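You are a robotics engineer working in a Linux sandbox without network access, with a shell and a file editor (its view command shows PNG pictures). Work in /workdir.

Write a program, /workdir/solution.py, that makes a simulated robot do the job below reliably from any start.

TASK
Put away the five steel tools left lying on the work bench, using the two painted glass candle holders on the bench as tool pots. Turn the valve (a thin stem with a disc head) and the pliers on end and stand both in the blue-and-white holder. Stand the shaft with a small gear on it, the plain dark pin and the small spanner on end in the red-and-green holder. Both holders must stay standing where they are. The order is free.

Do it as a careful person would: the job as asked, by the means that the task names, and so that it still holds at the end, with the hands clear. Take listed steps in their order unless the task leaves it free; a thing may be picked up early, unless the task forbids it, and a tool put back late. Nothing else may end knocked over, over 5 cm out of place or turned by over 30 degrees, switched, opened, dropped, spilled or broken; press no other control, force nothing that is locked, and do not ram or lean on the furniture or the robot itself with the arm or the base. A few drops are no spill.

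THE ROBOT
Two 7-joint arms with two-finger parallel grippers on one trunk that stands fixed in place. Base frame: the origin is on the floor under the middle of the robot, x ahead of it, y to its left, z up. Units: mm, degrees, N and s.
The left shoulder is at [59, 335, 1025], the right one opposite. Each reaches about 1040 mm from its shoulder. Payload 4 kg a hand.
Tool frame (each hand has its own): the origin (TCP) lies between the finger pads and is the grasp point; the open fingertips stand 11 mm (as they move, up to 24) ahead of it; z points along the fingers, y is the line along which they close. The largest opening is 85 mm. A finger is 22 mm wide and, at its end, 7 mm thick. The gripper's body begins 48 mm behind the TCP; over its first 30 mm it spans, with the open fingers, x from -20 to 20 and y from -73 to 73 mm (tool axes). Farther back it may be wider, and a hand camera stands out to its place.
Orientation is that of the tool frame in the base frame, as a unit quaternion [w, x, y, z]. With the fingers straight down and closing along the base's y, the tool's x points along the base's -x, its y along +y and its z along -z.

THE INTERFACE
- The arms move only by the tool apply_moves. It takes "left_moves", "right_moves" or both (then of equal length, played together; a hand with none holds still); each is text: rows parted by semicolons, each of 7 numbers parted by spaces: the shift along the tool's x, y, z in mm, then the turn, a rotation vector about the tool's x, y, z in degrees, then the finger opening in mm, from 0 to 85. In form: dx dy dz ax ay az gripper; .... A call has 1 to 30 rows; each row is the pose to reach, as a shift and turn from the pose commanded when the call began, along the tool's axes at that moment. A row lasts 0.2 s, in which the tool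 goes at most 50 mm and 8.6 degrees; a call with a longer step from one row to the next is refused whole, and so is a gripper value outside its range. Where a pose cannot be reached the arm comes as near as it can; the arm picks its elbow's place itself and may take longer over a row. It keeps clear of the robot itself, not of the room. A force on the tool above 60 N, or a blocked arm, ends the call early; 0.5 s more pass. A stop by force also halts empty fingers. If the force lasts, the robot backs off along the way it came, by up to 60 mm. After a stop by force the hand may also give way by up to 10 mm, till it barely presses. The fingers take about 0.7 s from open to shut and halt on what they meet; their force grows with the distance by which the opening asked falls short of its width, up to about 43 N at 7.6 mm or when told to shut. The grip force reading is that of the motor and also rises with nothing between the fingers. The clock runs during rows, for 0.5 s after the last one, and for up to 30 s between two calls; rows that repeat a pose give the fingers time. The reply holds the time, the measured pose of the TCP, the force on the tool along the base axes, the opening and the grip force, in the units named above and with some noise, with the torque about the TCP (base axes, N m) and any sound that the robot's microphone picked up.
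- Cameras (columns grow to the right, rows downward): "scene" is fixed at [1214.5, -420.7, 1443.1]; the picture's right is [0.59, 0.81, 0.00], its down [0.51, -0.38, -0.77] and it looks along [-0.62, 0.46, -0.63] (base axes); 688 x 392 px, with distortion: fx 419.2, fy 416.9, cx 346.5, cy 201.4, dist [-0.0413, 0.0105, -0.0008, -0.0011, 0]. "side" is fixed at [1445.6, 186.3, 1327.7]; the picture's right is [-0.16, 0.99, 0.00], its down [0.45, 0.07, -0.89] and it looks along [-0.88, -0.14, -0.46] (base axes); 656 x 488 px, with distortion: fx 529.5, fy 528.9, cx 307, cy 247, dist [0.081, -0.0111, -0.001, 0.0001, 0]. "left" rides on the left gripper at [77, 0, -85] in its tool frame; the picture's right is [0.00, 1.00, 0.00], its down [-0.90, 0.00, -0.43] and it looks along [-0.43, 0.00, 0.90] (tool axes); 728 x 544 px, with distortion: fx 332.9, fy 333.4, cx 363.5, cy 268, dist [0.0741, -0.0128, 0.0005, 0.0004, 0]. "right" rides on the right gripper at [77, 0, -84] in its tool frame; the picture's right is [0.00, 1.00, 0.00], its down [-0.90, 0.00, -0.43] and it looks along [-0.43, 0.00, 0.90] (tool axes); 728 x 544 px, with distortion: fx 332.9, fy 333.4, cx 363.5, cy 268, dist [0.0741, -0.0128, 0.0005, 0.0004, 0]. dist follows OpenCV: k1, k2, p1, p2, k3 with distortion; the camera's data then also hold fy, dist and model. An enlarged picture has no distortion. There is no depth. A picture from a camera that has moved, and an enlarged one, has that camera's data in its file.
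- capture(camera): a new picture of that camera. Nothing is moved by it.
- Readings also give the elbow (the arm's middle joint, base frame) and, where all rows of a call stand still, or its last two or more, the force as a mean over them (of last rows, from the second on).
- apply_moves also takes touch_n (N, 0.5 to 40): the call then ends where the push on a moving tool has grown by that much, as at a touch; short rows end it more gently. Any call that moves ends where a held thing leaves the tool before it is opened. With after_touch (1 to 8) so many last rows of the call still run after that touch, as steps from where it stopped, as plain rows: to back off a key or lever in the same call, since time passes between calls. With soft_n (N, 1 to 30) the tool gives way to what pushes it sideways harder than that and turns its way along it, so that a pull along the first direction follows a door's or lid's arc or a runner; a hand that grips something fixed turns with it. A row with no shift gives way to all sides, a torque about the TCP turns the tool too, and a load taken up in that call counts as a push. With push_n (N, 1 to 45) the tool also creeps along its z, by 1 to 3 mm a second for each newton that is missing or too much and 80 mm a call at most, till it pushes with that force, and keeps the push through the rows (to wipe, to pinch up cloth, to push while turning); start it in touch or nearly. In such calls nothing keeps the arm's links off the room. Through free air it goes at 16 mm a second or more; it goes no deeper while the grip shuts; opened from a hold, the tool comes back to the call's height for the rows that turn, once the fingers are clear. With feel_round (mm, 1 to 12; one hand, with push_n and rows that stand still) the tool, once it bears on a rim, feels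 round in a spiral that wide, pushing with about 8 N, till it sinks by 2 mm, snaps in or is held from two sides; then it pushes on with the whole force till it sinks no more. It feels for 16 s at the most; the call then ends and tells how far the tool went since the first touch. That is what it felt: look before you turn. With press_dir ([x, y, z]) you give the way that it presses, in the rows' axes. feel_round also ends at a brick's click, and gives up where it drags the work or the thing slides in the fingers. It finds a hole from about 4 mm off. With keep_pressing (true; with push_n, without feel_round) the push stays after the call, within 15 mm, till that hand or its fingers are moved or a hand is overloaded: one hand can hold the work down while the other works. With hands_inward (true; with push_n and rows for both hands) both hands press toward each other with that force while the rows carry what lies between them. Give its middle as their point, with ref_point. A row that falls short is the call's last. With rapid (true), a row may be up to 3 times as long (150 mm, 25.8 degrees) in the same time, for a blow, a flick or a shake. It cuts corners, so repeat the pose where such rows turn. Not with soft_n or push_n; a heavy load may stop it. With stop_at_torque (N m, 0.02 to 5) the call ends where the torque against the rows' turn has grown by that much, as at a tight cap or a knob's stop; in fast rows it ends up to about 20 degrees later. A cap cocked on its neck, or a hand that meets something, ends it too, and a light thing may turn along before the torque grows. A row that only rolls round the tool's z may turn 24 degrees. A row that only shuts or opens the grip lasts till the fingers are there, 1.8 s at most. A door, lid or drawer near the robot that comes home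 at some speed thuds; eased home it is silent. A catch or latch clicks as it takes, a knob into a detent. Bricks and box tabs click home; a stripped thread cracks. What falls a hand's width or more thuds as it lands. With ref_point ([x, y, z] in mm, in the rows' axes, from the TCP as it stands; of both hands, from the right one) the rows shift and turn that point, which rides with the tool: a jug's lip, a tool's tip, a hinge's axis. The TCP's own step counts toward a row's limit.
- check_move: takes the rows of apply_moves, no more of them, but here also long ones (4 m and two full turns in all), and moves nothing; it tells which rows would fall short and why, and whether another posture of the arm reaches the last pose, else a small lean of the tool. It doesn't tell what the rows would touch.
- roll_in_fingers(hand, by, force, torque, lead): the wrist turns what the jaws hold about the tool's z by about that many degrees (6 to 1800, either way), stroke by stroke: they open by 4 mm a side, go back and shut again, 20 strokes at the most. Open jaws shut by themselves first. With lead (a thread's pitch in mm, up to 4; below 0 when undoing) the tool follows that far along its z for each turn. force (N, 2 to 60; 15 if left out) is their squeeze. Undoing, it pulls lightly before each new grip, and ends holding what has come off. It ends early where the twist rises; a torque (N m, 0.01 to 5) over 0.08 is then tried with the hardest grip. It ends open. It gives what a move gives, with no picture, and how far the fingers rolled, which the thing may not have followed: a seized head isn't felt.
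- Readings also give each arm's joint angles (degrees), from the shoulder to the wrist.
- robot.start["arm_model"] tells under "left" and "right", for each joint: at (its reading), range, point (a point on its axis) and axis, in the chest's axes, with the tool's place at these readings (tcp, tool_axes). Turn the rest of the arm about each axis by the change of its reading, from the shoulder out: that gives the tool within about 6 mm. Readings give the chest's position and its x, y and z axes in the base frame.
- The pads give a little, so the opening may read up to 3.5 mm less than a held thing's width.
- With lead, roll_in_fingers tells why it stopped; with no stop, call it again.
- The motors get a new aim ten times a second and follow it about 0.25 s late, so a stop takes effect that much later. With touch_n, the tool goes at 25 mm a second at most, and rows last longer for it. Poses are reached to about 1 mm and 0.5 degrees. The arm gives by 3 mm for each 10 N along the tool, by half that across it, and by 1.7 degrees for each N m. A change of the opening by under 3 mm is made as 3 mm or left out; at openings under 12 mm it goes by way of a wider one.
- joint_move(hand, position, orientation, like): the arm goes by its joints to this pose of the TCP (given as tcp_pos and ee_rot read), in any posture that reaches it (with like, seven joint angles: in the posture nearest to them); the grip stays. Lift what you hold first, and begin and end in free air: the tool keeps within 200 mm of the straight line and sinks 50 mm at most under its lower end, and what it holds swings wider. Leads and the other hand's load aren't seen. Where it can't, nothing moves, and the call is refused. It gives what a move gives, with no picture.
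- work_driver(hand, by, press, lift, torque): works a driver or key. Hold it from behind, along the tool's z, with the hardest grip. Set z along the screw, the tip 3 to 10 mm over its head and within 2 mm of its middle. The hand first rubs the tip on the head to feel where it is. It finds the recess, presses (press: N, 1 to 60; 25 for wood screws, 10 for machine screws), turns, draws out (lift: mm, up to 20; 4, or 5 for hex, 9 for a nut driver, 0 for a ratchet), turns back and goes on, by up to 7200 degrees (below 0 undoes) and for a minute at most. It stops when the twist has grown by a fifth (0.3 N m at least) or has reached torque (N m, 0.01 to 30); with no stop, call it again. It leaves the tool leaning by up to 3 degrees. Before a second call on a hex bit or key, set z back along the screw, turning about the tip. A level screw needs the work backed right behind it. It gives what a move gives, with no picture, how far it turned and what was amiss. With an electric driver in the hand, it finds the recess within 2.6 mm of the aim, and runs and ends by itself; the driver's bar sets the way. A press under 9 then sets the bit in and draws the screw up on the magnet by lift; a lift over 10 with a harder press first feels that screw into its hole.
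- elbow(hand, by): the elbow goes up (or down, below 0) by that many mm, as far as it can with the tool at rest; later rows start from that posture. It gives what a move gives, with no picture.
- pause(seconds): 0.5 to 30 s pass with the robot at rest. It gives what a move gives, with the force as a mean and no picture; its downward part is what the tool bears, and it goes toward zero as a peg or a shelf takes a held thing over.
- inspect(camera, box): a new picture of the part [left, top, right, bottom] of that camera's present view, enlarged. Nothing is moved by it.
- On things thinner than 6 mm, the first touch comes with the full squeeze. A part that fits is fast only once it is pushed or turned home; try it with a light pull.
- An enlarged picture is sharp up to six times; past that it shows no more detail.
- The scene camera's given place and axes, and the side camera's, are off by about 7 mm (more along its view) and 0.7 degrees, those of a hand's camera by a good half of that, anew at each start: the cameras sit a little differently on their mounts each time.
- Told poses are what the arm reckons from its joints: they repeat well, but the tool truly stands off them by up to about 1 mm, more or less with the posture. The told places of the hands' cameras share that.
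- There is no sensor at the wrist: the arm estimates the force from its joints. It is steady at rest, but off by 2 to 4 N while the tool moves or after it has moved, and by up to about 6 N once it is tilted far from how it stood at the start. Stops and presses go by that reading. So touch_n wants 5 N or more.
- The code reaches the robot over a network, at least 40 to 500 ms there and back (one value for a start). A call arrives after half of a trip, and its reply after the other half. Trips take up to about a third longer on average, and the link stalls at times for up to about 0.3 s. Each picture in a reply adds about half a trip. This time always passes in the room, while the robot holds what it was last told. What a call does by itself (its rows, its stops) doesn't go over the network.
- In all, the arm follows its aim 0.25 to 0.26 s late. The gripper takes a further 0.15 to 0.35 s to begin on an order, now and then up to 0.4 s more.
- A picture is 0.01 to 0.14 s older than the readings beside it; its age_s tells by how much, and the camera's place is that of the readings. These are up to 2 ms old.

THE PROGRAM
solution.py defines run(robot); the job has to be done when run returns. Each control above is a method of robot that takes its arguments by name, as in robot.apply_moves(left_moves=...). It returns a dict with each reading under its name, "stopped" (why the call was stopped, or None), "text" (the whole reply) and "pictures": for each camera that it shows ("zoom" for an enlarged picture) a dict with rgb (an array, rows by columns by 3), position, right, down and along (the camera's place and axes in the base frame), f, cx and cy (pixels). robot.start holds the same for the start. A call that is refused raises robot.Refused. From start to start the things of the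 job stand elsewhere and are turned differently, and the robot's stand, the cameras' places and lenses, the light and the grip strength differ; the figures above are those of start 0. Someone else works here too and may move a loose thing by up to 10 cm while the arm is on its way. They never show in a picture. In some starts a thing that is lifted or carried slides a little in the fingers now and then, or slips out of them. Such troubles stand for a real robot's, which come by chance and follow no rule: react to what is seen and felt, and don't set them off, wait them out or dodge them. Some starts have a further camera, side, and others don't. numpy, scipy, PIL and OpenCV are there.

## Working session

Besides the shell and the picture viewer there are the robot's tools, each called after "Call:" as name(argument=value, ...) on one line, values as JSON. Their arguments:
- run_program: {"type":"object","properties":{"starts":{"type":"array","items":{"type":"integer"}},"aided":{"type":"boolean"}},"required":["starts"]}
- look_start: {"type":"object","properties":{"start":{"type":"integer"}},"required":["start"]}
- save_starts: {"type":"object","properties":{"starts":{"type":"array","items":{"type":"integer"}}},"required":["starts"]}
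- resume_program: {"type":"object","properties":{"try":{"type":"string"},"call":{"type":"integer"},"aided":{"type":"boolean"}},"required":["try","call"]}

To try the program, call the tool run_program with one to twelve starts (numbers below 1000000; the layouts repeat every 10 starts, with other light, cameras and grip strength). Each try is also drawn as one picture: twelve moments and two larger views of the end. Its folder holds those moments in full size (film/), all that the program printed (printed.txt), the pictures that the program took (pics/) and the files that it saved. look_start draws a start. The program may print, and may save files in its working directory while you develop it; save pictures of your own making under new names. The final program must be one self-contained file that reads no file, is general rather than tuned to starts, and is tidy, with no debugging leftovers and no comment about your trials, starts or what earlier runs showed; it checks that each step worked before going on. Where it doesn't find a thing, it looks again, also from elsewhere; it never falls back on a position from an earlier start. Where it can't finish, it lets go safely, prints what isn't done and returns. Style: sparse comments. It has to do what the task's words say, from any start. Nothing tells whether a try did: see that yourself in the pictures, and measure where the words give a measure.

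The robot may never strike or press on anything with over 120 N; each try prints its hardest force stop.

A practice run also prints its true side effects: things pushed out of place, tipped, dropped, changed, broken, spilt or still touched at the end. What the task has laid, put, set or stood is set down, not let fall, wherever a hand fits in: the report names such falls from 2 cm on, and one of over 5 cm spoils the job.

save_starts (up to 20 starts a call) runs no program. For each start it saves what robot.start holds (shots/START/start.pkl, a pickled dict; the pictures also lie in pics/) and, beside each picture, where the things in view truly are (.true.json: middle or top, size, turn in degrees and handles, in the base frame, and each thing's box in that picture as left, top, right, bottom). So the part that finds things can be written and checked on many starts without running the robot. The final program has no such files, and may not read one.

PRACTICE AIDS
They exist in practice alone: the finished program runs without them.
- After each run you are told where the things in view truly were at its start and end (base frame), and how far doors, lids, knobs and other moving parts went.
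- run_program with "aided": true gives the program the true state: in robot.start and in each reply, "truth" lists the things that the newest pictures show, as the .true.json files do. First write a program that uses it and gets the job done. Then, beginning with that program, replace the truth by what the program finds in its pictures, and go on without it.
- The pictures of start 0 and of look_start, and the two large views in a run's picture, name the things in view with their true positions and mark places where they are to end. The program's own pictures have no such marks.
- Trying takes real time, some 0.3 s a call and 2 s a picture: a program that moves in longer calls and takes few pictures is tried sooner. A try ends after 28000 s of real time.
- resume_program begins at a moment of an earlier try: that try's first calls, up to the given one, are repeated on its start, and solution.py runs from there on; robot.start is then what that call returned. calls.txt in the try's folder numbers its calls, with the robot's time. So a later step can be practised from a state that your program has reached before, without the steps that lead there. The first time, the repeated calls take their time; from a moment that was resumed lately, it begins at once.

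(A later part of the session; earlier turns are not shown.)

```bash
cd /workdir && cat src/10_geo.py src/20_arm.py src/30_view.py
```

```text
from dataclasses import dataclass
import numpy as np
from scipy.spatial.transform import Rotation as Rot

UP = np.array([0., 0, 1])


def unit(v):
    return v / (np.linalg.norm(v, axis=-1, keepdims=True) + 1e-12)


def heading(degrees):
    a = np.radians(degrees)
    return np.array([np.cos(a), np.sin(a), 0])


def turn(axis, degrees):
    return Rot.from_rotvec(np.multiply.outer(degrees, axis), degrees=True).as_matrix()


def pose(rot, pos):
    T = np.eye(4)
    T[:3, :3], T[:3, 3] = rot, pos
    return T


def shifted(T, by):
    return pose(T[:3, :3], T[:3, 3] + by)


def carry(T, points):
    return points @ np.swapaxes(T[..., :3, :3], -1, -2) + T[..., None, :3, 3]


def rise_of(T):
    """The direction along a standing tool from its foot to its top."""
    return T[:3, 0] * np.sign(T[2, 0])


def loft(sections, half_thickness=None, sides=12):
    """Convex pieces along x between sections (x, y, half width); round unless a thickness is given."""
    a = np.arange(sides) * 2 * np.pi / sides
    if half_thickness:
        rings = [np.array([[x, y + i * r, k * half_thickness] for i, k in ((1, 1), (-1, 1), (-1, -1), (1, -1))]) for x, y, r in sections]
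    else:
        rings = [np.column_stack([np.full(sides, x), y + r * np.cos(a), r * np.sin(a)]) for x, y, r in sections]
    return [np.array(pair, float) for pair in zip(rings, rings[1:]) if pair[0][0, 0] != pair[1][0, 0]]


def mirrored(pieces):
    return pieces + [p * [1, -1, 1] for p in pieces]


def skin(pieces, step=5):
    out = []
    for a, b in pieces:
        n = int(np.linalg.norm(b - a, axis=1).max() / step) + 2
        out += [a + t * (b - a) for t in np.linspace(0, 1, n)]
    points = np.vstack(out)
    return points[np.unique(np.round(points / 3.5), axis=0, return_index=True)[1]]


@dataclass(eq=False)
class Tool:
    """A tool's long axis is its x. A grip is (end that goes down, x of the pinch, width there)."""
    name: str
    holder: str
    pieces: list
    height: float
    least: float
    grips: list
    spare_grips: list
    slots: tuple
    leans: tuple = (35, 45, 25, 15, 7, 0, -7)
    slope: float = 0
    flat: bool = False
    rest_lean: float = 0
    gap: float = 0.7

    def __post_init__(self):
        self.pose, self.last_seen, self.stored = None, None, False
        self.tried, self.not_at = [], []
        self.points = skin(self.pieces)
        self.half, self.stands = self.points[:, 0].max(), self.rest_lean == 0

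    def doubt(self, place):
        """How much better than usual a sighting has to be to count."""
        far = 0 if self.last_seen is None else np.interp(np.linalg.norm((place - self.last_seen)[:2]), (130, 350), (0, 0.15))
        return far + 0.08 * sum(np.linalg.norm(place - p) < 30 for p in self.not_at)

    def lying(self, x, y, yaw, bench):
        return pose(turn(UP, yaw) @ turn([0, 1, 0], self.slope), [x, y, bench + self.height])


def make_tools():
    spanner = (loft([(-34, 0, 11.8), (-27, 0, 11.2), (-16, 0, 5), (49, 0, 4.5)], 2)
               + mirrored(loft([(-49, 6.7, 1), (-43, 8.2, 2.5), (-34, 8.7, 3.1)], 2)))
    pin = loft([(-46.5, 0, 4.5), (46.5, 0, 4.5)])
    shaft = loft([(-56.5, 0, 4.5), (-44, 0, 4.5), (-44, 0, 3.8), (-14, 0, 3.8), (-14, 0, 6), (-10, 0, 6), (-10, 0, 11.5),
                  (8.5, 0, 11.5), (8.5, 0, 6), (16, 0, 6), (16, 0, 4), (56.5, 0, 4)])
    valve = loft([(-54, 0, 17.5), (-51, 0, 17.5), (-47.5, 0, 10), (-42.5, 0, 3.8), (-35, 0, 2.9), (54, 0, 2.8)], sides=16)
    pliers = (loft([(-54, 0, 9.7), (-35, 0, 9.7), (-26, 0, 7.5)], 4)
              + mirrored(loft([(-78, 2.2, 2.3), (-64, 4.5, 4.5), (-54, 4.8, 4.9)], 4))
              + mirrored(loft([(-26, 5, 3.2), (-10, 7, 3.2), (10, 10.8, 3.2), (30, 13.6, 3), (50, 14.6, 3), (78, 14.3, 2.8)])))
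    return [
        Tool('spanner', 'red', spanner, height=2, least=0.53, grips=[(1, -33, 23.6), (-1, 37, 9.3)],
             spare_grips=[(-4, 10), (18, 9.5), (-33, 23.6), (37, 9.3)], slots=(-35, 65), flat=True, rest_lean=4.5, gap=2.2),
        Tool('pin', 'red', pin, height=4.6, least=0.58, grips=[(1, -37, 9), (-1, 37, 9)],
             spare_grips=[(x, 9) for x in (0, -20, 20, -37, 37)], slots=(-35, 65), rest_lean=7),
        Tool('gear shaft', 'red', shaft, height=11.5, least=0.37, grips=[(1, -40, 9), (-1, 40, 9)],
             spare_grips=[(x, 9) for x in (-30, 30, -47, 47)], slots=(185,), rest_lean=6, gap=1.7),
        Tool('valve', 'blue', valve, height=10.2, least=0.45, grips=[(-1, 32, 6)],
             spare_grips=[(x, 6) for x in (-22, 10, 40)], slots=(-10,), slope=8),
        Tool('pair of pliers', 'blue', pliers, height=4, least=0.4, grips=[(1, -43, 19.4)],
             spare_grips=[(-43, 19.4), (50, 35)], slots=(-10,), leans=(25, 35, 15, 45, 7, 0, -7), flat=True, rest_lean=2.5)]


class Holder:
    HEIGHT, FLOOR = 75, 6

    def __init__(self, name, scale):
        self.name, self.centre, self.seen = name, None, False
        self.levels = np.array([0., 4, 14, 28, 48, 75])
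        self.radii = np.array([31., 33.5, 37, 39, 38.2, 35]) * scale
        self.mouth = self.radii[-1] - 3
        rings = loft([(z, 0, r) for z, r in zip(self.levels, self.radii)], sides=32)
        self.pieces = [np.vstack(rings)[..., [1, 2, 0]]]

    def distance(self, points):
        d = points - self.centre
        r, z = np.hypot(d[..., 0], d[..., 1]), d[..., 2]
        wall = np.maximum(self.mouth - r, r - np.interp(z, self.levels, self.radii))
        return np.where(z > self.HEIGHT, np.hypot(np.maximum(wall, 0), z - self.HEIGHT), wall)


def tip_ahead(opening):
    return 24 - 57 * (1 - np.sqrt(1 - (opening / 114 - 0.093) ** 2))


def fingertips(opening):
    return np.array([[x, y, tip_ahead(opening)] for x in (-11, 11) for y in (-opening / 2 - 7, opening / 2 + 7)])


def hand_balls(opening):
    """The hand as balls (x, y, z, radius) in the tool frame."""
    y, tip = opening / 2, tip_ahead(opening)
    side = [(x, y + k, tip - 1, 1) for x in (-10, -3, 3, 10) for k in (1, 6)]
    side += [(k * (11 - r), y + r, tip - back, r) for k in (-1, 0, 1) for back, r in ((4, 3.5), (9, 3.5), (14, 3.8), (20, 4.2), (26, 5), (33, 6))]
    for t in np.linspace(0, 1, 4):
        side += [(x, (1 - t) * (y + 12) + t * (50 + y / 4), (1 - t) * (tip - 46) - t * 68, 11) for x in (-8, 8)]
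    side += [(x, k, -62, 14) for x in (-6, 6) for k in (10, 30)] + [(0, 45, -85, 22), (0, 18, -90, 26)]
    side = np.array(side, float)
    body = [(0, 0, -112, 40), (0, 0, -145, 46), (0, 0, -185, 48), (0, 0, -230, 48), (0, 0, -275, 50), (0, 0, -310, 52),
            (82, 0, -94, 21), (58, 0, -112, 14), (-42, 0, -120, 22)]
    return np.vstack([side, side * [1, -1, 1, 1], body])
import numpy as np
from scipy.spatial.transform import Rotation as Rot

WRIST = 310
REACH = 716
CAMERA = np.array([77., 0, -85])


class Trouble(Exception):
    pass


class Refusal(Trouble):
    """A move that could not be begun."""


class Missing(Trouble):
    """A thing that was looked for from all round."""


class Chain:
    """Kinematics of one arm, for many postures at once."""
    SEEDS = np.radians([[0, 40, -40, 80, j5, j6, j7] for j5 in (-120, 0, 120) for j6 in (-55, 55) for j7 in (-100, 100)])

    def __init__(self, model, chest, axes):
        A = np.array(axes, float).T
        self.at = np.radians(model['at'])
        self.low, self.high = np.radians(model['range']).T
        self.point = np.array(model['point']) @ A.T + chest
        self.axis = unit(np.array(model['axis']) @ A.T)
        self.tool = pose(Rot.from_matrix(A @ np.array(model['tool_axes']).T).as_matrix(), A @ model['tcp'] + chest)
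        self.skew = [np.cross(np.eye(3), a) for a in self.axis]
        self.shoulder = self.point[1]

    def forward(self, q):
        T = np.tile(np.eye(4), (len(q), 1, 1))
        R, t, points, axes = T[:, :3, :3], T[:, :3, 3], [], []
        for i, K in enumerate(self.skew):
            points.append(R @ self.point[i] + t)
            axes.append(R @ self.axis[i])
            a = (q[:, i] - self.at[i])[:, None, None]
            R = R @ (np.eye(3) + np.sin(a) * K + (1 - np.cos(a)) * (K @ K))
            t = points[-1] - R @ self.point[i]
        T[:, :3, :3], T[:, :3, 3] = R, t
        return T @ self.tool, np.stack(points, 1), np.stack(axes, 1)

    def solve(self, goal, q, steps=14, elbow=None):
        for k in range(steps):
            T, points, axes = self.forward(q)
            e = np.hstack([(goal[..., :3, 3] - T[:, :3, 3]) / 300,
                           Rot.from_matrix(goal[..., :3, :3] @ T[:, :3, :3].transpose(0, 2, 1)).as_rotvec()])
            size = np.linalg.norm(e, axis=1)
            e *= np.minimum(1, 0.5 / (size + 1e-9))[:, None]
            J = np.concatenate([np.cross(axes, T[:, None, :3, 3] - points) / 300, axes], 2)
            pull = np.zeros(q.shape)
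            if elbow is not None and k < steps - 6:
                pull[:, 2] = 0.25 * (elbow - q[:, 2])
            Jt = J.transpose(0, 2, 1)
            step = J @ np.linalg.solve(Jt @ J + 5e-4 * np.eye(6), e[..., None] - Jt @ pull[..., None])
            q = np.clip(q + pull + step[..., 0], self.low + 0.05, self.high - 0.05)
        return q, size < 0.005

    def stretch(self, T):
        return np.linalg.norm(T[..., :3, 3] - WRIST * T[..., :3, 2] - self.shoulder, axis=-1)

    def drawn_in(self, T, reach=REACH):
        d = T[:3, 3] - WRIST * T[:3, 2] - self.shoulder
        flat = np.hypot(d[0], d[1])
        return shifted(T, -d * [1, 1, 0] / flat * max(0, flat - np.sqrt(max(reach ** 2 - d[2] ** 2, 0))))

    def postures(self, poses, near):
        """Postures at the first pose from which straight moves lead through the others: (cost, first, last), best first."""
        seeds = np.vstack([near, np.tile(self.SEEDS, (3, 1))])
        elbow = np.radians(np.r_[-40, np.repeat([-60, -35, -10], len(self.SEEDS))])
        first, ok = self.solve(poses[0], seeds, 32, elbow)
        first = first[ok]
        q, cost = first, self.strain(first)
        for T in between(poses, 45)[1:]:
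            if not len(q):
                break
            nxt, ok = self.solve(T, q, 6)
            ok &= np.abs(nxt - q).max(1) < 0.6
            first, q, cost = first[ok], nxt[ok], np.maximum(cost, self.strain(nxt))[ok]
        cost = cost + 0.6 * np.linalg.norm(first - near, axis=1)
        out = []
        for i in np.argsort(cost):
            if all(np.abs(first[i] - f).max() > 0.2 for _, f, _ in out):
                out.append((cost[i], first[i], q[i]))
        return out

    def strain(self, q):
        room = np.minimum(q - self.low, self.high - q)
        limits = np.maximum(0, 0.4 - room).sum(1) * 12
        straight_wrist = np.maximum(0, 0.35 - np.abs(q[:, 5])) * 8
        return limits + straight_wrist + np.abs(q[:, 2] + 0.6) + 10 * np.maximum(0, np.abs(q[:, 0]) - 1.4)

    def balls(self, q, opening, held=None):
        """Centres and radii of balls that cover forearm, hand and held points, which may have pivoted."""
        T, joints, _ = self.forward(q)
        hand = hand_balls(opening)
        if held is not None:
            hand = np.vstack([hand, np.c_[held, 6 + 0.2 * np.linalg.norm(held - [0, 0, 20], axis=1)]])
        links = [joints[:, a] + t * (joints[:, b] - joints[:, a]) for a, b in ((1, 3), (3, 5)) for t in (0.4, 0.6, 0.8, 1)]
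        return np.concatenate([carry(T, hand[:, :3]), np.stack(links, 1)], 1), np.r_[hand[:, 3], np.full(len(links), 58)]


def between(poses, step):
    out = [poses[0]]
    for a, b in zip(poses, poses[1:]):
        rotation = Rot.from_matrix(b[:3, :3] @ a[:3, :3].T).as_rotvec()
        n = int(max(np.linalg.norm(b[:3, 3] - a[:3, 3]), 200 * np.linalg.norm(rotation)) / step) + 1
        out += [pose(Rot.from_rotvec(t * rotation).as_matrix() @ a[:3, :3], a[:3, 3] + t * (b[:3, 3] - a[:3, 3]))
                for t in np.arange(1, n + 1) / n]
    return np.array(out)


class Arm:
    def __init__(self, robot, name, readings):
        self.robot, self.name, self.readings = robot, name, readings
        self.side = 1 if name == 'left' else -1
        self.chain = Chain(robot.start['arm_model'][name], np.array(robot.start['chest position']), robot.start['chest axes'])
        self.opening, self.mount = 85, np.zeros(6)
        self.tool, self.held = None, None
        self.first = robot.start['pictures'][name]
        self.camera = np.linalg.inv(self.pose) @ pose(np.column_stack([self.first[k] for k in ('right', 'down', 'along')]), self.first['position'])

    def read(self, key):
        return np.array(self.readings[f'{self.name}_{key}'], float)

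    @property
    def pose(self):
        return pose(Rot.from_quat(np.roll(self.read('ee_rot'), -1)).as_matrix(), self.read('tcp_pos'))

    @property
    def joints(self):
        return np.radians(self.read('joint angles'))

    @property
    def width(self):
        return float(self.read('width'))

    def call(self, control, **arguments):
        try:
            reply = control(**arguments)
        except self.robot.Refused as why:
            raise Refusal(f'a move was refused ({why})')
        self.readings.update(reply)
        if self.tool is not None and self.opening == 0 and (self.width < 1.5 or 'left the tool' in (reply['stopped'] or '')):
            log('SLIP', self.width, self.pose[:3, 3], reply['stopped'])  #D
            tool, self.tool = self.tool, None
            tool.last_seen = self.pose[:3, 3]
            raise Trouble(f'the {tool.name} slipped')
        return reply['stopped']

    def box(self, target, radius):
        """The part of the hand camera's picture that lies round a target."""
        c = carry(np.linalg.inv(self.pose @ self.camera), target[None])[0]
        size, scale = np.array(self.first['rgb'].shape[1::-1]), self.first['f'] / max(c[2], 50)
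        half = size * np.clip(radius * scale / size[1], 0.1, 0.5)
        middle = np.clip(c[:2] * scale + [self.first['cx'], self.first['cy']], half, size - half)
        return [int(v) for v in (*(middle - half), *(middle + half))]

    def picture(self, box=None):
        if box is None:
            return self.robot.capture(camera=self.name)['pictures'][self.name]
        return self.robot.inspect(camera=self.name, box=box)['pictures']['zoom']

    def rows(self, rows, **options):
        text = ';'.join(' '.join(f'{v:.2f}' for v in (*row, self.opening)) for row in rows)
        return self.call(self.robot.apply_moves, **{f'{self.name}_moves': text}, **options)

    def line(self, goal, step=25, **options):
        """Goes straight to the pose; tells why it was stopped, if it was."""
        while True:
            d = np.linalg.inv(self.pose) @ goal
            move = np.r_[d[:3, 3], Rot.from_matrix(d[:3, :3]).as_rotvec(degrees=True)]
            n = int(max(np.linalg.norm(move[:3]) / step, np.linalg.norm(move[3:]) / 5)) + 1
            before = self.pose
            stopped = self.rows([move * (i + 1) / n for i in range(min(n, 30))], **options)
            if stopped or n <= 30:
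                return stopped
            if np.abs(self.pose - before).max() < 0.3:
                return 'the arm makes no way'

    def go(self, goal, step=25, **options):
        stopped = self.line(goal, step, **options)
        if stopped or np.linalg.norm(self.pose[:3, 3] - goal[:3, 3]) > 6:
            raise Trouble(f'the {self.name} hand fell short ({stopped})')

    def nudge(self, by):
        return self.rows([np.r_[by @ self.pose[:3, :3], 0, 0, 0]])

    def fingers(self, opening):
        self.opening = min(opening, 85)
        return self.rows(np.zeros((2, 6)))

    def swing(self, q, goal=None):
        if goal is None:
            goal = self.chain.forward(q[None])[0][0]
        stopped = self.call(self.robot.joint_move, hand=self.name, position=goal[:3, 3].tolist(), like=np.degrees(q).tolist(),
                            orientation=np.roll(Rot.from_matrix(goal[:3, :3]).as_quat(), 1).tolist())
        if stopped:
            raise Trouble(f'the {self.name} arm was stopped ({stopped})')


def camera_at(place, azimuth, tilt, roll):
    """Hand pose with its camera at a place; the fingers lean from straight down toward the azimuth."""
    R = turn(UP, azimuth) @ turn([0, -1, 0], tilt) @ np.diag([-1., 1, -1]) @ turn(UP, roll)
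    return pose(R, np.array(place) - R @ CAMERA)
import cv2
import numpy as np
from scipy.optimize import least_squares
from scipy.spatial.transform import Rotation as Rot


def ramp(x, low, high):
    return np.clip((x - low) / (high - low), 0, 1)


def grid(xs, ys, z):
    X, Y = np.meshgrid(xs, ys, indexing='ij')
    return np.stack([X, Y, np.full(X.shape, z)], -1).astype(np.float32)


def lookup(image, px):
    flat = px.reshape(-1, 2).astype(np.float32)
    block = np.resize(flat, (-(-len(flat) // 1024), 1024, 2))
    out = cv2.remap(image, block, None, cv2.INTER_LINEAR, borderMode=cv2.BORDER_REPLICATE)
    return out.reshape(-1, *image.shape[2:])[:len(flat)].reshape(px.shape[:-1] + image.shape[2:])


class View:
    """A hand camera's picture; the mount is the camera's offset (mm, degrees) from its told pose."""

    def __init__(self, picture, hand, mount):
        self.rgb, self.hand = picture['rgb'], hand
        self.focal = np.array([picture['f'], picture.get('fy', picture['f'])], float)
        self.middle = np.array([picture['cx'], picture['cy']], float)
        self.dist = np.array(picture.get('dist', np.zeros(5)), float)
        self.told_pos = np.array(picture['position'], float)
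        self.told_rot = Rot.from_matrix(np.column_stack([picture[k] for k in ('right', 'down', 'along')])).as_matrix()
        self.set_mount(mount)
        self.free = np.ones(self.rgb.shape[:2], np.float32)
        self.free[[0, -1]] = self.free[:, [0, -1]] = 0

    def set_mount(self, mount):
        self.pos = self.told_pos + self.told_rot @ mount[:3]
        self.rot = self.told_rot @ Rot.from_rotvec(mount[3:], degrees=True).as_matrix()

    def project(self, points):
        c = (points - self.pos) @ self.rot
        depth = np.maximum(c[..., 2], 1e-3)
        x, y = np.clip(c[..., 0] / depth, -1.6, 1.6), np.clip(c[..., 1] / depth, -1.6, 1.6)
        k1, k2, p1, p2 = self.dist[:4]
        r = x * x + y * y
        g = 1 + r * (k1 + r * k2)
        return np.stack([x * g + 2 * p1 * x * y + p2 * (r + 2 * x * x),
                         y * g + p1 * (r + 2 * y * y) + 2 * p2 * x * y], -1) * self.focal + self.middle

    def scale(self, points):
        return self.focal[0] / np.maximum((points - self.pos) @ self.rot[:, 2], 20)

    def rays(self, points):
        c = (points - self.pos) @ self.rot
        return c / c[:, 2:]

    def on_plane(self, rays, z):
        d = rays @ self.rot.T
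        return self.pos[:2] + d[:, :2] * ((z - self.pos[2]) / d[:, 2:])

    def plane_points(self, z):
        """For each pixel, the place that it shows on a level plane."""
        h, w = self.free.shape
        normal = (grid(np.arange(h), np.arange(w), 0)[..., 1::-1].reshape(-1, 1, 2) - self.middle) / self.focal
        rays = cv2.undistortPoints(normal, np.eye(3), self.dist)[:, 0]
        return self.on_plane(np.c_[rays, np.ones(h * w)], z).reshape(h, w, 2)

    def hide(self, centres, radii):
        for px, r in zip(self.project(centres), radii * self.scale(centres)):
            cv2.circle(self.free, (int(px[0]), int(px[1])), int(r), 0, -1)

    def sample(self, image, points):
        px = self.project(points)
        return lookup(image, px), lookup(self.free, px) > 0.99

    def bench_colours(self, bench):
        colours, seen = self.sample(self.rgb, grid(np.arange(600, 900, 4.), np.arange(-600, 600, 4.), bench))
        return colours[seen]

    def set_wood(self, wood):
        """Sorts pixels by brightness and colour ratios against the bench's; shadows hardly change the ratios."""
        self.wood = wood  #D
        shade = np.log(cv2.GaussianBlur(self.rgb.astype(np.float32), (0, 0), 0.6) + 6) - np.log(wood + 6).astype(np.float32)
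        like = (np.abs(shade[..., 2] - shade[..., 0]) < 0.13) & (np.abs(shade[..., 1]) < 0.6)
        if like.mean() > 0.05:
            shade -= np.median(shade[like], 0)
        light, blue, green = shade[..., :2].mean(-1), shade[..., 2] - shade[..., 0], shade[..., 1] - shade[..., 0]
        brown = ramp(0.12 * light - green, 0.06, 0.16) * ramp(-light, 0.15, 0.4)
        woody = ramp(-np.abs(blue), -0.2, -0.12) * ramp(-np.abs(green), -0.08, -0.055)
        weight = woody * ramp(light, -1.3, -0.9)
        shadow = np.minimum(0, cv2.GaussianBlur(light * weight, (0, 0), 18) / (cv2.GaussianBlur(weight, (0, 0), 18) + 0.02))
        dark = ramp(2.5 * np.maximum(blue - 0.03, 0) - light + shadow, 0.35, 0.8)
        self.maps = {'colour': np.dstack([np.maximum(light, -1.2) * 0.7, blue * ramp(light, -2.2, -1.2)]),
                     'steel': np.maximum(ramp(blue, 0.1, 0.3), dark * (1 - brown)),
                     'red': brown,
                     'blue': np.maximum(ramp(blue, 0.06, 0.2), ramp(-blue, 0.1, 0.3) * ramp(light, -0.45, -0.3)),
                     'wood': woody * ramp(light, -0.8, -0.6)}

    def compare(self, earlier):
        """Adds the change since an earlier picture from the same place."""
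        now, then = (np.log(cv2.GaussianBlur(v.rgb.astype(np.float32), (0, 0), 0.8) + 20) for v in (self, earlier))
        self.maps['change'] = now - then
        self.free *= earlier.free


def texture(view, points, fine):
    grey, seen = view.sample(np.log(view.rgb.mean(-1, dtype=np.float32) + 12), points)
    return cv2.GaussianBlur(grey, (0, 0), fine) - cv2.GaussianBlur(grey, (0, 0), 5), seen


def peak(three):
    a, b, c = three
    return 0.5 * (a - c) / min(a - 2 * b + c, -1e-9)


class Calibration:
    """Both hand cameras' mounts and the bench's height, from patches of the bench seen in several views."""
    SPREAD = np.tile([3, 3, 6, 0.5, 0.5, 0.5], 2)

    def __init__(self, views):
        self.views = views
        self.x = np.r_[np.zeros(12), max(np.arange(680., 921, 8), key=self.agreement)]
        for reach, scale in ((20, 2.0), (6, 0.6), (3, 0.35)):
            self.match(reach)
            self.fit(scale)

    def mount(self, hand):
        return self.x[:6] if hand == 'left' else self.x[6:12]

    def agreement(self, z):
        maps = [texture(v, grid(np.arange(560, 960, 4.), np.arange(-560, 560, 4.), z), 1.2) for v in self.views]
        t = np.array([np.clip(m, -0.1, 0.1) * seen for m, seen in maps])
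        own = (t ** 2).sum(0)
        return (t.sum(0) ** 2 - own).sum() / ((own * (sum(seen.astype(int) for _, seen in maps) - 1)).sum() + 1e-9)

    def match(self, reach, half=14):
        points = grid(np.arange(480, 1000.), np.arange(-650, 650.), self.x[12])
        maps = [texture(v, points, 1.0) for v in self.views]
        wide = half + reach
        inner = [cv2.erode(seen.astype(np.uint8), np.ones((2 * wide + 3,) * 2, np.uint8), borderValue=0) for _, seen in maps]
        self.pairs = []
        for a, b in ((a, b) for a in range(len(maps)) for b in range(a)):
            corners = cv2.goodFeaturesToTrack(np.clip(maps[a][0], -0.08, 0.08), 60, 0.01, 18, mask=inner[a] & inner[b], blockSize=11)
            found = []
            for j, i in [] if corners is None else corners[:, 0].astype(int):
                score = cv2.matchTemplate(maps[b][0][i - wide:i + wide + 1, j - wide:j + wide + 1],
                                          maps[a][0][i - half:i + half + 1, j - half:j + half + 1], cv2.TM_CCOEFF_NORMED)
                m, n = np.unravel_index(score.argmax(), score.shape)
                if score[m, n] > 0.7 and 0 < m < 2 * reach and 0 < n < 2 * reach:
                    shift = [m - reach + peak(score[m - 1:m + 2, n]), n - reach + peak(score[m, n - 1:n + 2]), 0]
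                    found.append((points[i, j], points[i, j] + shift))
            if found:
                found, va, vb = np.array(found), self.views[a], self.views[b]
                self.pairs.append((va, va.rays(found[:, 0]), vb, vb.rays(found[:, 1])))
        if sum(len(p[1]) for p in self.pairs) < 60:
            raise Trouble('the bench top was not found')

    def fit(self, scale=0.35, felt_height=None):
        def misfit(x):
            self.x = x if felt_height is None else np.r_[x[:12], felt_height]
            for v in self.views:
                v.set_mount(self.mount(v.hand))
            gaps = [(va.on_plane(ra, self.x[12]) - vb.on_plane(rb, self.x[12])).ravel() for va, ra, vb, rb in self.pairs]
            return np.concatenate(gaps + [x[:12] / self.SPREAD * scale * 0.5])

        misfit(least_squares(misfit, self.x, loss='cauchy', f_scale=scale, x_scale=np.r_[self.SPREAD, 4]).x)
```

```bash
cd /workdir && cat src/40_find.py src/50_plan.py
```

```text
import cv2
import numpy as np


class Outline:
    """The silhouette of a thing in one view, for scoring poses near the one it was drawn at."""

    def __init__(self, view, pieces, T, spacing=2.5, end_weight=0):
        self.view = view
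        hulls, points, normals, owner = [], [], [], []
        for k, piece in enumerate(pieces):
            corners = piece.reshape(-1, 3)
            px = view.project(carry(T, corners)).astype(np.float32)
            order = cv2.convexHull(px, returnPoints=False)[:, 0]
            ends, edge = corners[order], np.roll(px[order], -1, 0) - px[order]
            length = np.linalg.norm(edge, axis=1) + 1e-6
            outward = edge[:, ::-1] * [1, -1] / length[:, None]
            hulls.append((outward, (outward * px[order]).sum(1)))
            along = np.r_[0, np.cumsum(length)]
            at = np.linspace(0, along[-1], int(along[-1] / view.scale(T[:3, 3]) / spacing) + 2)[:-1] + 1e-3
            i = np.minimum(np.searchsorted(along, at) - 1, len(order) - 1)
            points.append(ends[i] + ((at - along[i]) / length[i])[:, None] * (np.roll(ends, -1, 0) - ends)[i])
            normals.append(outward[i])
            owner.append(np.full(len(i), k))
        points, normals, owner = np.vstack(points), np.vstack(normals), np.concatenate(owner)
        beside = view.project(carry(T, points)) + normals * view.scale(T[:3, 3])
        keep = np.ones(len(points), bool)
        for k, (outward, offset) in enumerate(hulls):
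            keep &= (owner == k) | ((beside @ outward.T - offset).max(1) > 0)
        keep[0] = True
        self.points, self.normals = points[keep], normals[keep]
        self.pixel = view.scale(T[:3, 3])
        axis = unit(view.project(T[:3, 3] + T[:3, 0]) - view.project(T[:3, 3]))
        self.weights = 1 + end_weight * (self.normals @ axis) ** 2

    def contrast(self, poses, gap, kind):
        """Per pose and point, weighted: how plain the edge is, and whether it is in sight."""
        px = self.view.project(carry(poses, self.points))
        step = self.normals * max(gap * self.pixel, 1.3)
        image = self.view.maps[kind]
        if gap * self.pixel > 3:
            image = cv2.GaussianBlur(image, (0, 0), gap * self.pixel / 3)
        d = lookup(image, px - step) - lookup(image, px + step)
        if image.ndim == 3:
            d = np.tanh(np.linalg.norm(d, axis=-1) / 0.22)
        seen = (lookup(self.view.free, px) > 0.99) * self.weights
        return d * seen, seen


def fit(views, pieces, place, start, spans, steps, kind, pull=0.0, **drawing):
    """Searches the parameters of place() on a grid round the start, then finely. Gives parameters, quality, share seen."""
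    x, steps = np.array(start, float), np.array(steps, float)
    axes = [np.arange(-int(s / d), int(s / d) + 1) * d for s, d in zip(spans, steps)]
    tries = x + np.stack(np.meshgrid(*axes, indexing='ij'), -1).reshape(-1, len(x))
    cloud = np.random.default_rng(0).normal(size=(160, len(x))) * (np.arange(160) > 0)[:, None]
    for gap, width in ((2.2, 0.6), (1.6, 0.45), (1.1, 0.3), (0.8, 0.18), (0.6, 0.1), (0.6, 0)):
        outlines = [Outline(v, pieces, place(x[None])[0], **drawing) for v in views]
        score = []
        for part in np.array_split(tries, len(tries) // 2000 + 1):
            poses = place(part)
            sums = np.sum([[c.sum(1) for c in o.contrast(poses, gap, kind)] for o in outlines], 0)
            total = sum(o.weights.sum() for o in outlines)
            score.append((sums[0] + 0.3 * (total - sums[1])) / total - pull * np.abs((part - start) / steps).sum(1))
        x = tries[np.concatenate(score).argmax()]
        tries = x + cloud * steps * width
    good, seen = np.sum([[c.sum() for c in o.contrast(place(x[None]), 1.5, kind)] for o in outlines], 0)
    return x, good / max(seen, 1), seen / total


def poses_of(rot, pos):
    T = np.tile(np.eye(4), (len(pos), 1, 1))
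    T[:, :3, :3], T[:, :3, 3] = rot, pos
    return T


def fused(views, kind, points):
    samples = [v.sample(v.maps[kind], points) for v in views]
    count = sum(seen.astype(np.float32) for _, seen in samples)
    return (sum(m.T * seen.T for m, seen in samples) / np.maximum(count.T, 1)).T.copy()


def peaks(score, count, radius):
    score = score.copy()
    for _ in range(count):
        i, j = np.unravel_index(score.argmax(), score.shape)
        yield i, j, float(score[i, j])
        cv2.circle(score, (int(j), int(i)), radius, -9, -1)


def in_sight(views, point):
    return [v for v in views if lookup(v.free, v.project(point + np.array([[30, 0, 0], [-30, 0, 0], [0, 30, 0], [0, -30, 0]]))).any()]


def area(near, span, step):
    if near is None:
        return np.arange(440, 1040, step), np.arange(-720, 720, step)
    return np.arange(near[0] - span, near[0] + span, step), np.arange(near[1] - span, near[1] + span, step)


class BenchMap:
    """The bench as first seen: how far places are from its edge and from things other than the tools, and their colours."""
    STEP = 2

    def __init__(self, views, bench):
        self.points = grid(*area(None, 0, self.STEP), bench)
        self.wood = cv2.medianBlur((fused(views, 'wood', self.points) > 0.7).astype(np.uint8), 5)
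        _, labels, stats, _ = cv2.connectedComponentsWithStats(cv2.morphologyEx(self.wood, cv2.MORPH_OPEN, np.ones((17, 17))))
        top = (labels == 1 + stats[1:, cv2.CC_STAT_AREA].argmax()).astype(np.uint8)
        cv2.fillConvexPoly(top, cv2.convexHull(cv2.findNonZero(top)), 1)
        self.top, self.bare = self.distances(np.maximum.accumulate(top, 0)), None
        colour = fused(views, 'colour', self.points)
        self.low, self.high = cv2.erode(colour, np.ones((3, 3))) - [0.15, 0], cv2.dilate(colour, np.ones((3, 3)))

    def distances(self, mask):
        return cv2.distanceTransform(mask, cv2.DIST_L2, 5) * self.STEP

    def discount_tools(self, scene):
        self.bare = self.distances(self.wood | (scene.to_tools(self.points) < 24))

    def at(self, image, points):
        return lookup(image, (points[..., :2] - self.points[0, 0, :2])[..., ::-1] / self.STEP)

    def discount_clutter(self, view, bench):
        """What still looks as it did at first is no tool."""
        points, colour = view.plane_points(bench), view.maps['colour']
        beyond = np.maximum(self.at(self.low, points) - colour, colour - self.at(self.high, points)).max(-1)
        view.maps['steel'] *= np.maximum(ramp(beyond, 0.1, 0.25), ramp(self.at(self.bare, points), 2, 5))


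def lying_tools(views, tool, bench, bench_map, expected=None, count=8, step=1.5):
    """Places where the tool may lie, anywhere or round an expected pose: (quality, pose)."""
    xs, ys = area(None if expected is None else expected[:3, 3], 120, step)
    points = grid(xs, ys, bench + tool.height)
    steel = fused(views, 'steel', points)
    n = int((tool.half + 14) / step)
    best, yaws = np.full(steel.shape, -9, np.float32), np.zeros(steel.shape)
    for yaw in range(0, 360, 4):
        shape = np.zeros((2 * n + 1,) * 2, np.uint8)
        for piece in tool.pieces:
            corners = (piece.reshape(-1, 3) @ turn(UP, yaw).T)[:, 1::-1] / step + n
            cv2.fillConvexPoly(shape, cv2.convexHull(np.round(corners * 16).astype(np.int32)), 1, shift=4)
        band = cv2.dilate(shape, cv2.getStructuringElement(cv2.MORPH_ELLIPSE, (9, 9))) - shape
        score = cv2.filter2D(steel, -1, (shape / shape.sum() - band / band.sum()).astype(np.float32), borderType=cv2.BORDER_CONSTANT)
        yaws[score > best] = yaw
        best = np.maximum(best, score)

    def place(x):
        return poses_of(turn(UP, x[:, 2]) @ turn([0, 1, 0], tool.slope), np.c_[x[:, :2], np.full(len(x), bench + tool.height)])

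    starts = [(xs[i], ys[j], yaws[i, j] + flip) for i, j, score in peaks(best * (bench_map.at(bench_map.top, points) > 0), count, 25)
              if score > 0.25 for flip in (0, 180)]
    if expected is not None:
        starts.append((*expected[:2, 3], bearing(expected[:, 0])))
    for start in starts:
        seeing = in_sight(views, np.array([*start[:2], bench]))
        if seeing:
            x, quality, seen = fit(seeing, tool.pieces, place, start, [3, 3, 3], [1.5, 1.5, 1.5], 'steel')
            yield quality * min(1, seen * len(seeing) / 0.75), place(x[None])[0]


def fit_holder(views, holder, bench, near, span):
    def place(x):
        return poses_of(np.eye(3), np.c_[x, np.full(len(x), bench)])

    x, quality, seen = fit(views, holder.pieces, place, near[:2], [span, span], [2, 2], 'colour', spacing=4)
    T = place(x[None])
    edges = [Outline(v, holder.pieces, T[0], 4).contrast(T, 2.5, holder.name) for v in views]
    tint = sum(e.sum() for e, _ in edges) / max(sum(s.sum() for _, s in edges), 1)
    return min(quality, tint) * min(1, seen * len(views) / 0.5), T[0, :3, 3]


def standing_holder(views, holder, bench, near=None, span=170, step=3.):
    """The best place for the holder: (quality, middle of its foot)."""
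    xs, ys = area(near, span, step)
    n = int(75 / step)
    r = np.hypot(*np.mgrid[-n:n + 1, -n:n + 1]) * step
    wall, around = (np.abs(r - 33) < 4).astype(np.float32), (r > 55) & (r < 75)
    kernel = wall / wall.sum() - 0.6 * (around / around.sum()).astype(np.float32)
    score = 9
    for z in (12, 40, 68):
        points = grid(xs, ys, bench + z)
        tint = fused(views, holder.name, points)
        if holder.name == 'blue':
            tint = tint * (1 - fused(views, 'red', points))
        score = np.minimum(score, cv2.filter2D(tint, -1, kernel))
    found = [(0, None)]
    for i, j, _ in peaks(score, 6, 14):
        seeing = in_sight(views, np.array([xs[i], ys[j], bench + 40]))
        if seeing:
            found.append(fit_holder(seeing, holder, bench, np.array([xs[i], ys[j]]), 12))
    return max(found, key=lambda f: f[0])


def fit_held(view, tool, hand, held, pinch):
    """Fits slides along the pads and a pivot between them: (quality, the tool's pose in the hand)."""
    slides = np.array([held[:3, 0], np.cross(held[:3, 0], [0, 1, 0])])

    def in_hand(x):
        R = turn([0, 1, 0], x[:, 2])
        return poses_of(R, pinch - R @ pinch + x[:, :2] @ slides) @ held

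    def attempt(pivot, spans):
        x, quality, seen = fit([view], tool.pieces, lambda x: hand @ in_hand(x), [0, 0, pivot], spans, [2, 2, 2], 'change', 0.004, end_weight=4)
        log('held', x, round(quality, 2), round(seen, 2))  #D
        return quality * min(1, seen / 0.4), in_hand(x[None])[0]

    best = attempt(0, (14, 8, 12))
    if best[0] < 0.6:
        best = max([best] + [attempt(pivot, (24, 14, 10)) for pivot in range(-60, 61, 20)], key=lambda f: f[0])
    return best


def fit_standing(view, tool, holder):
    """Fits a released tool, which may have swung round on the rim or slid to a flatter lean: (quality, pose)."""
    rings = view.project(holder.pieces[0] + holder.centre).astype(np.int32)
    wall = np.zeros(view.free.shape, np.uint8)
    cv2.fillConvexPoly(wall, cv2.convexHull(rings.reshape(-1, 2)), 1)
    cv2.fillConvexPoly(wall, cv2.convexHull(rings[-1]), 0)
    view.free *= 1 - wall
    up = rise_of(tool.pose)
    foot = tool.pose[:3, 3] - tool.half * up - holder.centre
    outward, depth = unit(foot * [1, 1, 0]), holder.HEIGHT - holder.FLOOR
    lean = np.degrees(np.arctan2(up @ outward, up[2]))

    def place(x):
        slide = depth * (np.tan(np.radians(lean + x[:, 1])) - np.tan(np.radians(lean))) - x[:, 2]
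        R, swing = turn(np.cross(UP, outward), x[:, 1]), turn(UP, x[:, 0])
        middle = foot - slide[:, None] * outward + R @ up * tool.half
        return poses_of(swing @ R @ tool.pose[:3, :3], holder.centre + (swing @ middle[..., None])[..., 0])

    def attempt(swing, more):
        x, quality, seen = fit([view], tool.pieces, place, [swing, more, 2], [30, 6, 4], [5, 2, 2], 'change', 0.004)
        log('standing', x, round(quality, 2), round(seen, 2))  #D
        return quality * min(1, seen / 0.2), place(x[None])[0]

    best = max((attempt(0, more) for more in (2, 18, 34)), key=lambda f: f[0])
    if best[0] < 0.8:
        best = max([best] + [attempt(swing, 34) for swing in range(60, 360, 60)], key=lambda f: f[0])
    return best
import itertools
from types import SimpleNamespace

import numpy as np
from scipy.spatial import cKDTree


def bearing(v):
    return np.degrees(np.arctan2(v[1], v[0]))


def apart(a, b):
    return np.abs((np.subtract(a, b) + 180) % 360 - 180)


def tight(room, wanted):
    return max(0, wanted - room) ** 2 / wanted


class Scene:
    """What stands in the way, as it is known now."""

    def __init__(self, bench, bench_map, holders, tools):
        self.bench, self.map = bench, bench_map
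        self.holders = [h for h in holders if h.centre is not None]
        self.tools = [t for t in tools if t.pose is not None]
        self.tree = cKDTree(np.vstack([carry(t.pose, t.points) for t in self.tools] + [np.zeros((1, 3))]))

    def to_holders(self, points):
        return np.min([h.distance(points) for h in self.holders] + [np.full(points.shape[:-1], 999.)], 0)

    def to_tools(self, points, within=120):
        return np.minimum(self.tree.query(points, distance_upper_bound=within)[0], within)

    def room(self, centres, radii, within=120):
        return np.minimum(self.to_holders(centres), self.to_tools(centres, within)) - radii

    def hand_room(self, poses, opening):
        """Least clearance of the hand; its fingers may come down to the bench."""
        balls = hand_balls(opening)
        centres, radii = carry(poses, balls[:, :3]), balls[:, 3]
        body = radii > 10
        return min(self.room(centres[..., ~body, :], radii[~body], 18).min(), self.room(centres[..., body, :], radii[body], 64).min(),
                   (centres[..., body, 2] - radii[body]).min() - self.bench - 3)


def pinch_point(lean, side, width, height):
    """Middle of the pad's level section at a height over its lowest corner, in the tool frame."""
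    s, c = np.sin(np.radians(abs(lean))), np.cos(np.radians(lean))
    run = min(22, height / max(s, 1e-6))
    return np.array([side * (1 if lean >= 0 else -1) * (run / 2 - 11), 0, tip_ahead(width) - (height - run * s / 2) / c])


def grasp_of(tool, choice, bench):
    """Hand pose for the grasp, and the tool's pose in the hand once the pads have squared it.

    The fingers lean toward the tool's foot; with side 1 the camera is on the foot's side too."""
    end, x, width, lean, side, yaw, roll = choice
    toward_foot = unit(end * tool.pose[:3, 0] * [1, 1, 0])
    s, c = np.sin(np.radians(lean)), np.cos(np.radians(lean))
    z, across = s * toward_foot - c * UP, side * (c * toward_foot + s * UP)
    square = np.column_stack([across, np.cross(z, across), z])
    point = tool.pose[:3, 3] + x * tool.pose[:3, 0]
    opening = width + 16 + abs(yaw) / 3
    depth = point[2] - bench - 0.5 - (opening / 2 + 7) * abs(np.sin(np.radians(roll)))
    pinch = pinch_point(lean, side, width, max(1, depth))
    R = turn(UP, yaw) @ turn(toward_foot, roll) @ square
    return SimpleNamespace(choice=choice, end=end, width=width, opening=opening, pose=pose(R, point - R @ pinch), pinch=pinch,
                           held=np.linalg.inv(pose(square, point - square @ pinch)) @ tool.pose)


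def grasps(arms, tool, scene, grips, leans):
    """Grasps within reach, cheapest first."""
    out = []
    skews = [(yaw, 0) for yaw in (0, 7, -7, 14, -14)]
    if not tool.flat:
        skews += [(yaw, roll) for yaw in (14, -14, 22, -22) for roll in (6, -6)]
    for (end, x, width), lean, side, (yaw, roll), arm in itertools.product(grips, leans, (1, -1), skews, arms):
        g = grasp_of(tool, (end, x, width, lean, side, yaw, roll), scene.bench)
        stretch = arm.chain.stretch(g.pose)
        if stretch < REACH + 8:
            g.arm = arm
            g.cost = 0.7 * leans.index(lean) + (side < 0) + abs(yaw) / 4 + abs(roll) / 2 + max(0, stretch - 690) / 30
            out.append(g)
    return sorted(out, key=lambda g: g.cost)


def approach(g, scene):
    """Adds the way to a grasp and its cost; false if there is none."""
    chain = g.arm.chain
    for height, back in ((50, 45), (100, 20)):
        g.look = chain.drawn_in(shifted(g.pose, height * UP - back * g.pose[:3, 2]))
        way = [g.look, shifted(g.pose, 8 * UP), g.pose, chain.drawn_in(shifted(g.pose, 50 * UP))]
        room = min(scene.hand_room(between(way, 10), g.opening), scene.hand_room(g.look, 85) - 3)
        if room > 3:
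            break
    g.postures = chain.postures(way, g.arm.joints) if room > 1.5 else []
    g.cost += tight(room, 7) + tight(scene.map.at(scene.map.bare, carry(g.pose, fingertips(g.opening))).min(), 4)
    return bool(g.postures)


def stances(tool, holder, g):
    """Poses of the tool in a holder at the origin, leaning on the rim toward +x, the hand's heading twisted from that.

    The foot stands near the wall, since a tool that leans far slides on the glass."""
    held_z = unit(g.held[2, :3] * [0, 1, 1])
    own = np.column_stack([[-g.end, 0, 0], held_z, np.cross([-g.end, 0, 0], held_z)])
    twists = (0,) if tool.stands else [way + by for way in (0, 180) for by in (0, 15, -15, 30, -30, 50, -50)]
    for more, twist in itertools.product((0,) if tool.stands else (0, 3, 6), twists):
        up = turn([0, 1, 0], tool.rest_lean + more) @ UP
        out = unit(heading(twist) - up * (heading(twist) @ up))
        T = pose(np.column_stack([up, out, np.cross(up, out)]) @ own.T, up * tool.half)
        T[2, 3] += holder.FLOOR - carry(T, tool.points)[:, 2].min()
        shifts = np.arange(0, 32, 0.25)[:, None] * heading(0)
        gaps = holder.distance(carry(T, tool.points) + holder.centre + shifts[:, None]).min(1)
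        askew = min(apart(twist, 0), apart(twist, 180))
        yield shifted(T, -7 * heading(0) if tool.stands else shifts[np.argmax(gaps < tool.gap) - 1]), askew / (20 if tool.flat else 35) + more / 1.5


def placement(tool, holder, g, scene, near, shunned=(), limit=np.inf, like=None):
    """The best way to stand the held tool in the holder, or None."""
    chain, from_tool = g.arm.chain, np.linalg.inv(g.held)
    inside = [t for t in scene.tools if t.stored and t.holder == holder.name]
    taken = [bearing(rise_of(t.pose)) for t in inside if not t.stands]
    slots = [s for s in tool.slots if all(apart(s, a) > 40 for a in taken)] or tool.slots
    options = []
    for local, cost in stances(tool, holder, g):
        for direction in range(-175, 180, 10):
            T = pose(turn(UP, direction), holder.centre) @ local
            P = T @ from_tool
            stretch = chain.stretch(shifted(P, (holder.HEIGHT + 8) * UP))
            if stretch < REACH and P[2, 2] < 0.05:
                foot = T[:3, 3] - rise_of(T) * tool.half
                extra = sum(4 * max(0, 1 - np.linalg.norm(foot - f) / 12) for f in shunned)
                extra += 0 if like is None else np.abs(P[:3, :3] - like[:3, :3]).max() * 4
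                options.append((cost + extra + min(apart(slots, direction).min() / 20, 3) + max(0, stretch - 690) / 30, direction, T, P, foot))
    release, rated = g.width + 9, []
    fingers = hand_balls(release)
    fingers = fingers[fingers[:, 3] < 12]
    for cost, direction, T, P, foot in sorted(options, key=lambda o: o[0])[:400]:
        if cost > min([limit] + [r[0] + 0.7 for r in rated]):
            break
        away = shifted(P, 55 * unit(0.5 * UP - P[:3, 2]))
        room = scene.hand_room(between([P, away], 10), release)
        if room < 1:
            continue
        ways, crowding = [], tight((scene.to_tools(carry(P, fingers[:, :3]), 24) - fingers[:, 3]).min(), 12)
        for inward in (0, -5) if tool.stands else (2, 6, 11):
            aside = -inward * heading(direction)
            way = [shifted(P, aside + (holder.HEIGHT + 8) * UP), shifted(P, aside + 16 * UP), shifted(P, 5 * rise_of(T))]
            poses = between(way + [P], 8)
            points = carry(poses @ g.held, tool.points)
            walls = scene.to_holders(points).min(1)
            ways.append((tight(min(room, scene.hand_room(poses, g.width)), 6) + crowding + 0.6 * tight(scene.to_tools(points, 9).min() - 1, 7)
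                         + tight(walls[:-4].min(), 6) + 3 * tight(walls.min(), 1) + abs(inward) / 100, way))
        squeeze, way = min(ways, key=lambda w: w[0])
        rated.append((cost + squeeze, SimpleNamespace(tool_pose=T, pose=P, way=way, away=away, release=release, foot=foot)))
    top = max([holder.centre[2] + holder.HEIGHT + 15] + [carry(t.pose, t.points)[:, 2].max() for t in inside])
    outward, best = unit((holder.centre - chain.shoulder) * [1, 1, 0]), None
    for cost, p in sorted(rated, key=lambda r: r[0])[:6]:
        if best and cost > best.cost:
            break
        p.stage = chain.drawn_in(shifted(p.pose, (top + 15 - p.foot[2]) * UP - 25 * outward))
        p.postures = chain.postures([p.stage] + p.way + [p.pose, p.away], near)
        if p.postures:
            p.cost = cost + 0.3 * p.postures[0][0]
            best = p if best is None or p.cost < best.cost else best
    return best


def plan_transfer(arms, tool, holder, scene, others, limit=14):
    """The cheapest grasp from which the tool can be stood in its holder, or None."""
    best, places = None, {}
    for g in grasps(arms, tool, scene, tool.grips, tool.leans):
        if g.cost + 1.2 > limit:
            break
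        if not approach(g, scene):
            continue
        hold = g.arm, g.choice[:5]
        if hold not in places:
            places[hold] = placement(tool, holder, g, others, g.postures[0][2], limit=limit - g.cost)
        g.place = places[hold]
        if g.place:
            total = g.cost + 0.3 * g.postures[0][0] + g.place.cost + 2 * tool.tried.count((g.arm, g.choice[:4]))
            if total < limit:
                best, limit = g, total
    return best


def resting_places(arm, tool, held, holder, scene, near):
    """Bare places to lay a held tool, handiest for its next grasp first: (tool pose, way down, postures)."""
    axis = np.linspace(-tool.half, tool.half, 7)[:, None] * [1, 0, 0]
    from_tool, options = np.linalg.inv(held), []
    for x, y, yaw in itertools.product(range(600, 800, 25), range(-520, 521, 40), range(0, 360, 30)):
        T = tool.lying(x, y, yaw, scene.bench)
        if (T @ from_tool)[2, 2] > 0:
            T = T @ np.diag([1., -1, -1, 1])
        if arm.chain.stretch(T @ from_tool) < REACH - 10:
            awkward = min(apart(yaw + 90 - 90 * end, 0) / 40 for end, _, _ in tool.grips)
            options.append((awkward + np.hypot(x - 720, (y - holder.centre[1]) / 3) / 60, T))
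    if not options:
        return
    poses = np.array([T for _, T in sorted(options, key=lambda o: o[0])])
    points = carry(poses, axis)
    clear = (scene.map.at(scene.map.bare, points) > 26) & (scene.map.at(scene.map.top, points) > 45) & (scene.room(points, 0) > 50)
    for T in poses[clear.all(1)][:40]:
        P = T @ from_tool
        way = [arm.chain.drawn_in(shifted(P, 50 * UP)), P]
        if scene.hand_room(between(way, 10), 60) > 5:
            postures = arm.chain.postures(way, near)
            if postures:
                yield T, way, postures


def arm_gap(centres, radii, other, postures):
    theirs, sizes = other.chain.balls(postures, 85)
    big, mine = sizes > 5.5, radii > 5.5
    theirs, sizes = theirs[:, big].reshape(-1, 3), np.tile(sizes[big], len(postures))
    return (np.linalg.norm(centres[:, mine, None] - theirs, axis=-1) - sizes - radii[mine, None]).min((1, 2)) - 12


DETOURS = sorted(itertools.product((0, 70, -70, -150), (0, 90, -90), (0, 35, 70, 110, 160)),
                 key=lambda d: d[2] + 0.5 * abs(d[1]) + (0.5 * d[0] if d[0] > 0 else -0.9 * d[0]))


def route(arm, other, goal, scene, extra=0):
    """Postures that lead to the goal with the hand near a straight line, as low as is clear; or None."""
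    chain, start = arm.chain, arm.joints
    held = None if arm.tool is None else carry(arm.held, arm.tool.points[::6])
    wrong = [h for h in scene.holders if arm.tool is not None and h.name != arm.tool.holder]

    def room(q):
        centres, radii = chain.balls(q, arm.width, held)
        things = np.minimum(scene.room(centres, radii, 85), centres[..., 2] - radii - scene.bench).min(1)
        return np.minimum(things, arm_gap(centres, radii, other, other.joints[None]))

    def prudent(T):
        """The held tool stays over the bench and passes over no holder but its own."""
        points = carry(T, held)
        inland = scene.map.at(scene.map.top, points.mean(1))
        return (inland.min() > min(inland[0], inland[-1], 90) - 25
                and all(np.linalg.norm(points[..., :2] - h.centre[:2], axis=-1).min() > 45 for h in wrong))

    ends = chain.forward(np.array([start, goal]))[0][:, :3, 3]
    at_ends, fallback = room(np.array([start, goal])), None
    for detour in DETOURS:
        n = max(int(np.abs(goal - start).max() / 0.8) + 1, int(np.linalg.norm(ends[1] - ends[0]) / 260) + 1, 3 if any(detour) else 1) + extra
        t = np.arange(n + 1)[:, None] / n
        way = start + t * (goal - start)
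        if n > 1:
            T = chain.forward(way)[0]
            T[:, :3, 3] = ends[0] + t * (ends[1] - ends[0]) + detour * np.minimum(1, 3.5 * np.minimum(t, 1 - t))
            q, ok = chain.solve(np.array([chain.drawn_in(x) for x in T]), way)
            ok[[0, -1]] = False
            ok &= np.abs(q - way).max(1) < 0.9
            way[ok] = q[ok]
        dense = np.vstack([np.linspace(a, b, 12) for a, b in zip(way, way[1:])])
        T = chain.forward(dense)[0]
        tcp = T[:, :3, 3]
        wanted = np.min([np.full(len(dense), 24.)] + [r - 3 + 0.15 * np.linalg.norm(tcp - e, axis=1) for r, e in zip(at_ends, ends)], 0)
        if tcp[:, 0].max() < max(ends[:, 0].max(), 780) + 50 and (room(dense) > wanted).all():
            if held is not None: log('route', detour, prudent(T), scene.map.at(scene.map.top, carry(T, held).mean(1))[::6].round())  #D
            if held is None or prudent(T):
                return way[1:]
            fallback = way[1:] if fallback is None else fallback
    return fallback


def lookouts(arm, target, across):
    """Hand poses from which the camera sees the target against the bench, looking along +-across; cheapest first."""
    out = []
    for azimuth, distance, pitch, roll in itertools.product(range(-180, 180, 15), (300, 380, 460), (30, 42), (0, 180)):
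        place = target - distance * (np.cos(np.radians(pitch)) * heading(azimuth) - np.sin(np.radians(pitch)) * UP)
        T = camera_at(place, azimuth, 90 - pitch + (17 if roll else -17), roll)
        if 380 < arm.chain.stretch(T) < 705 and place[0] < 860:
            out.append((8 * (1 - abs(unit(target - place) @ across)) + distance / 200, T))
    return sorted(out, key=lambda o: o[0])
```

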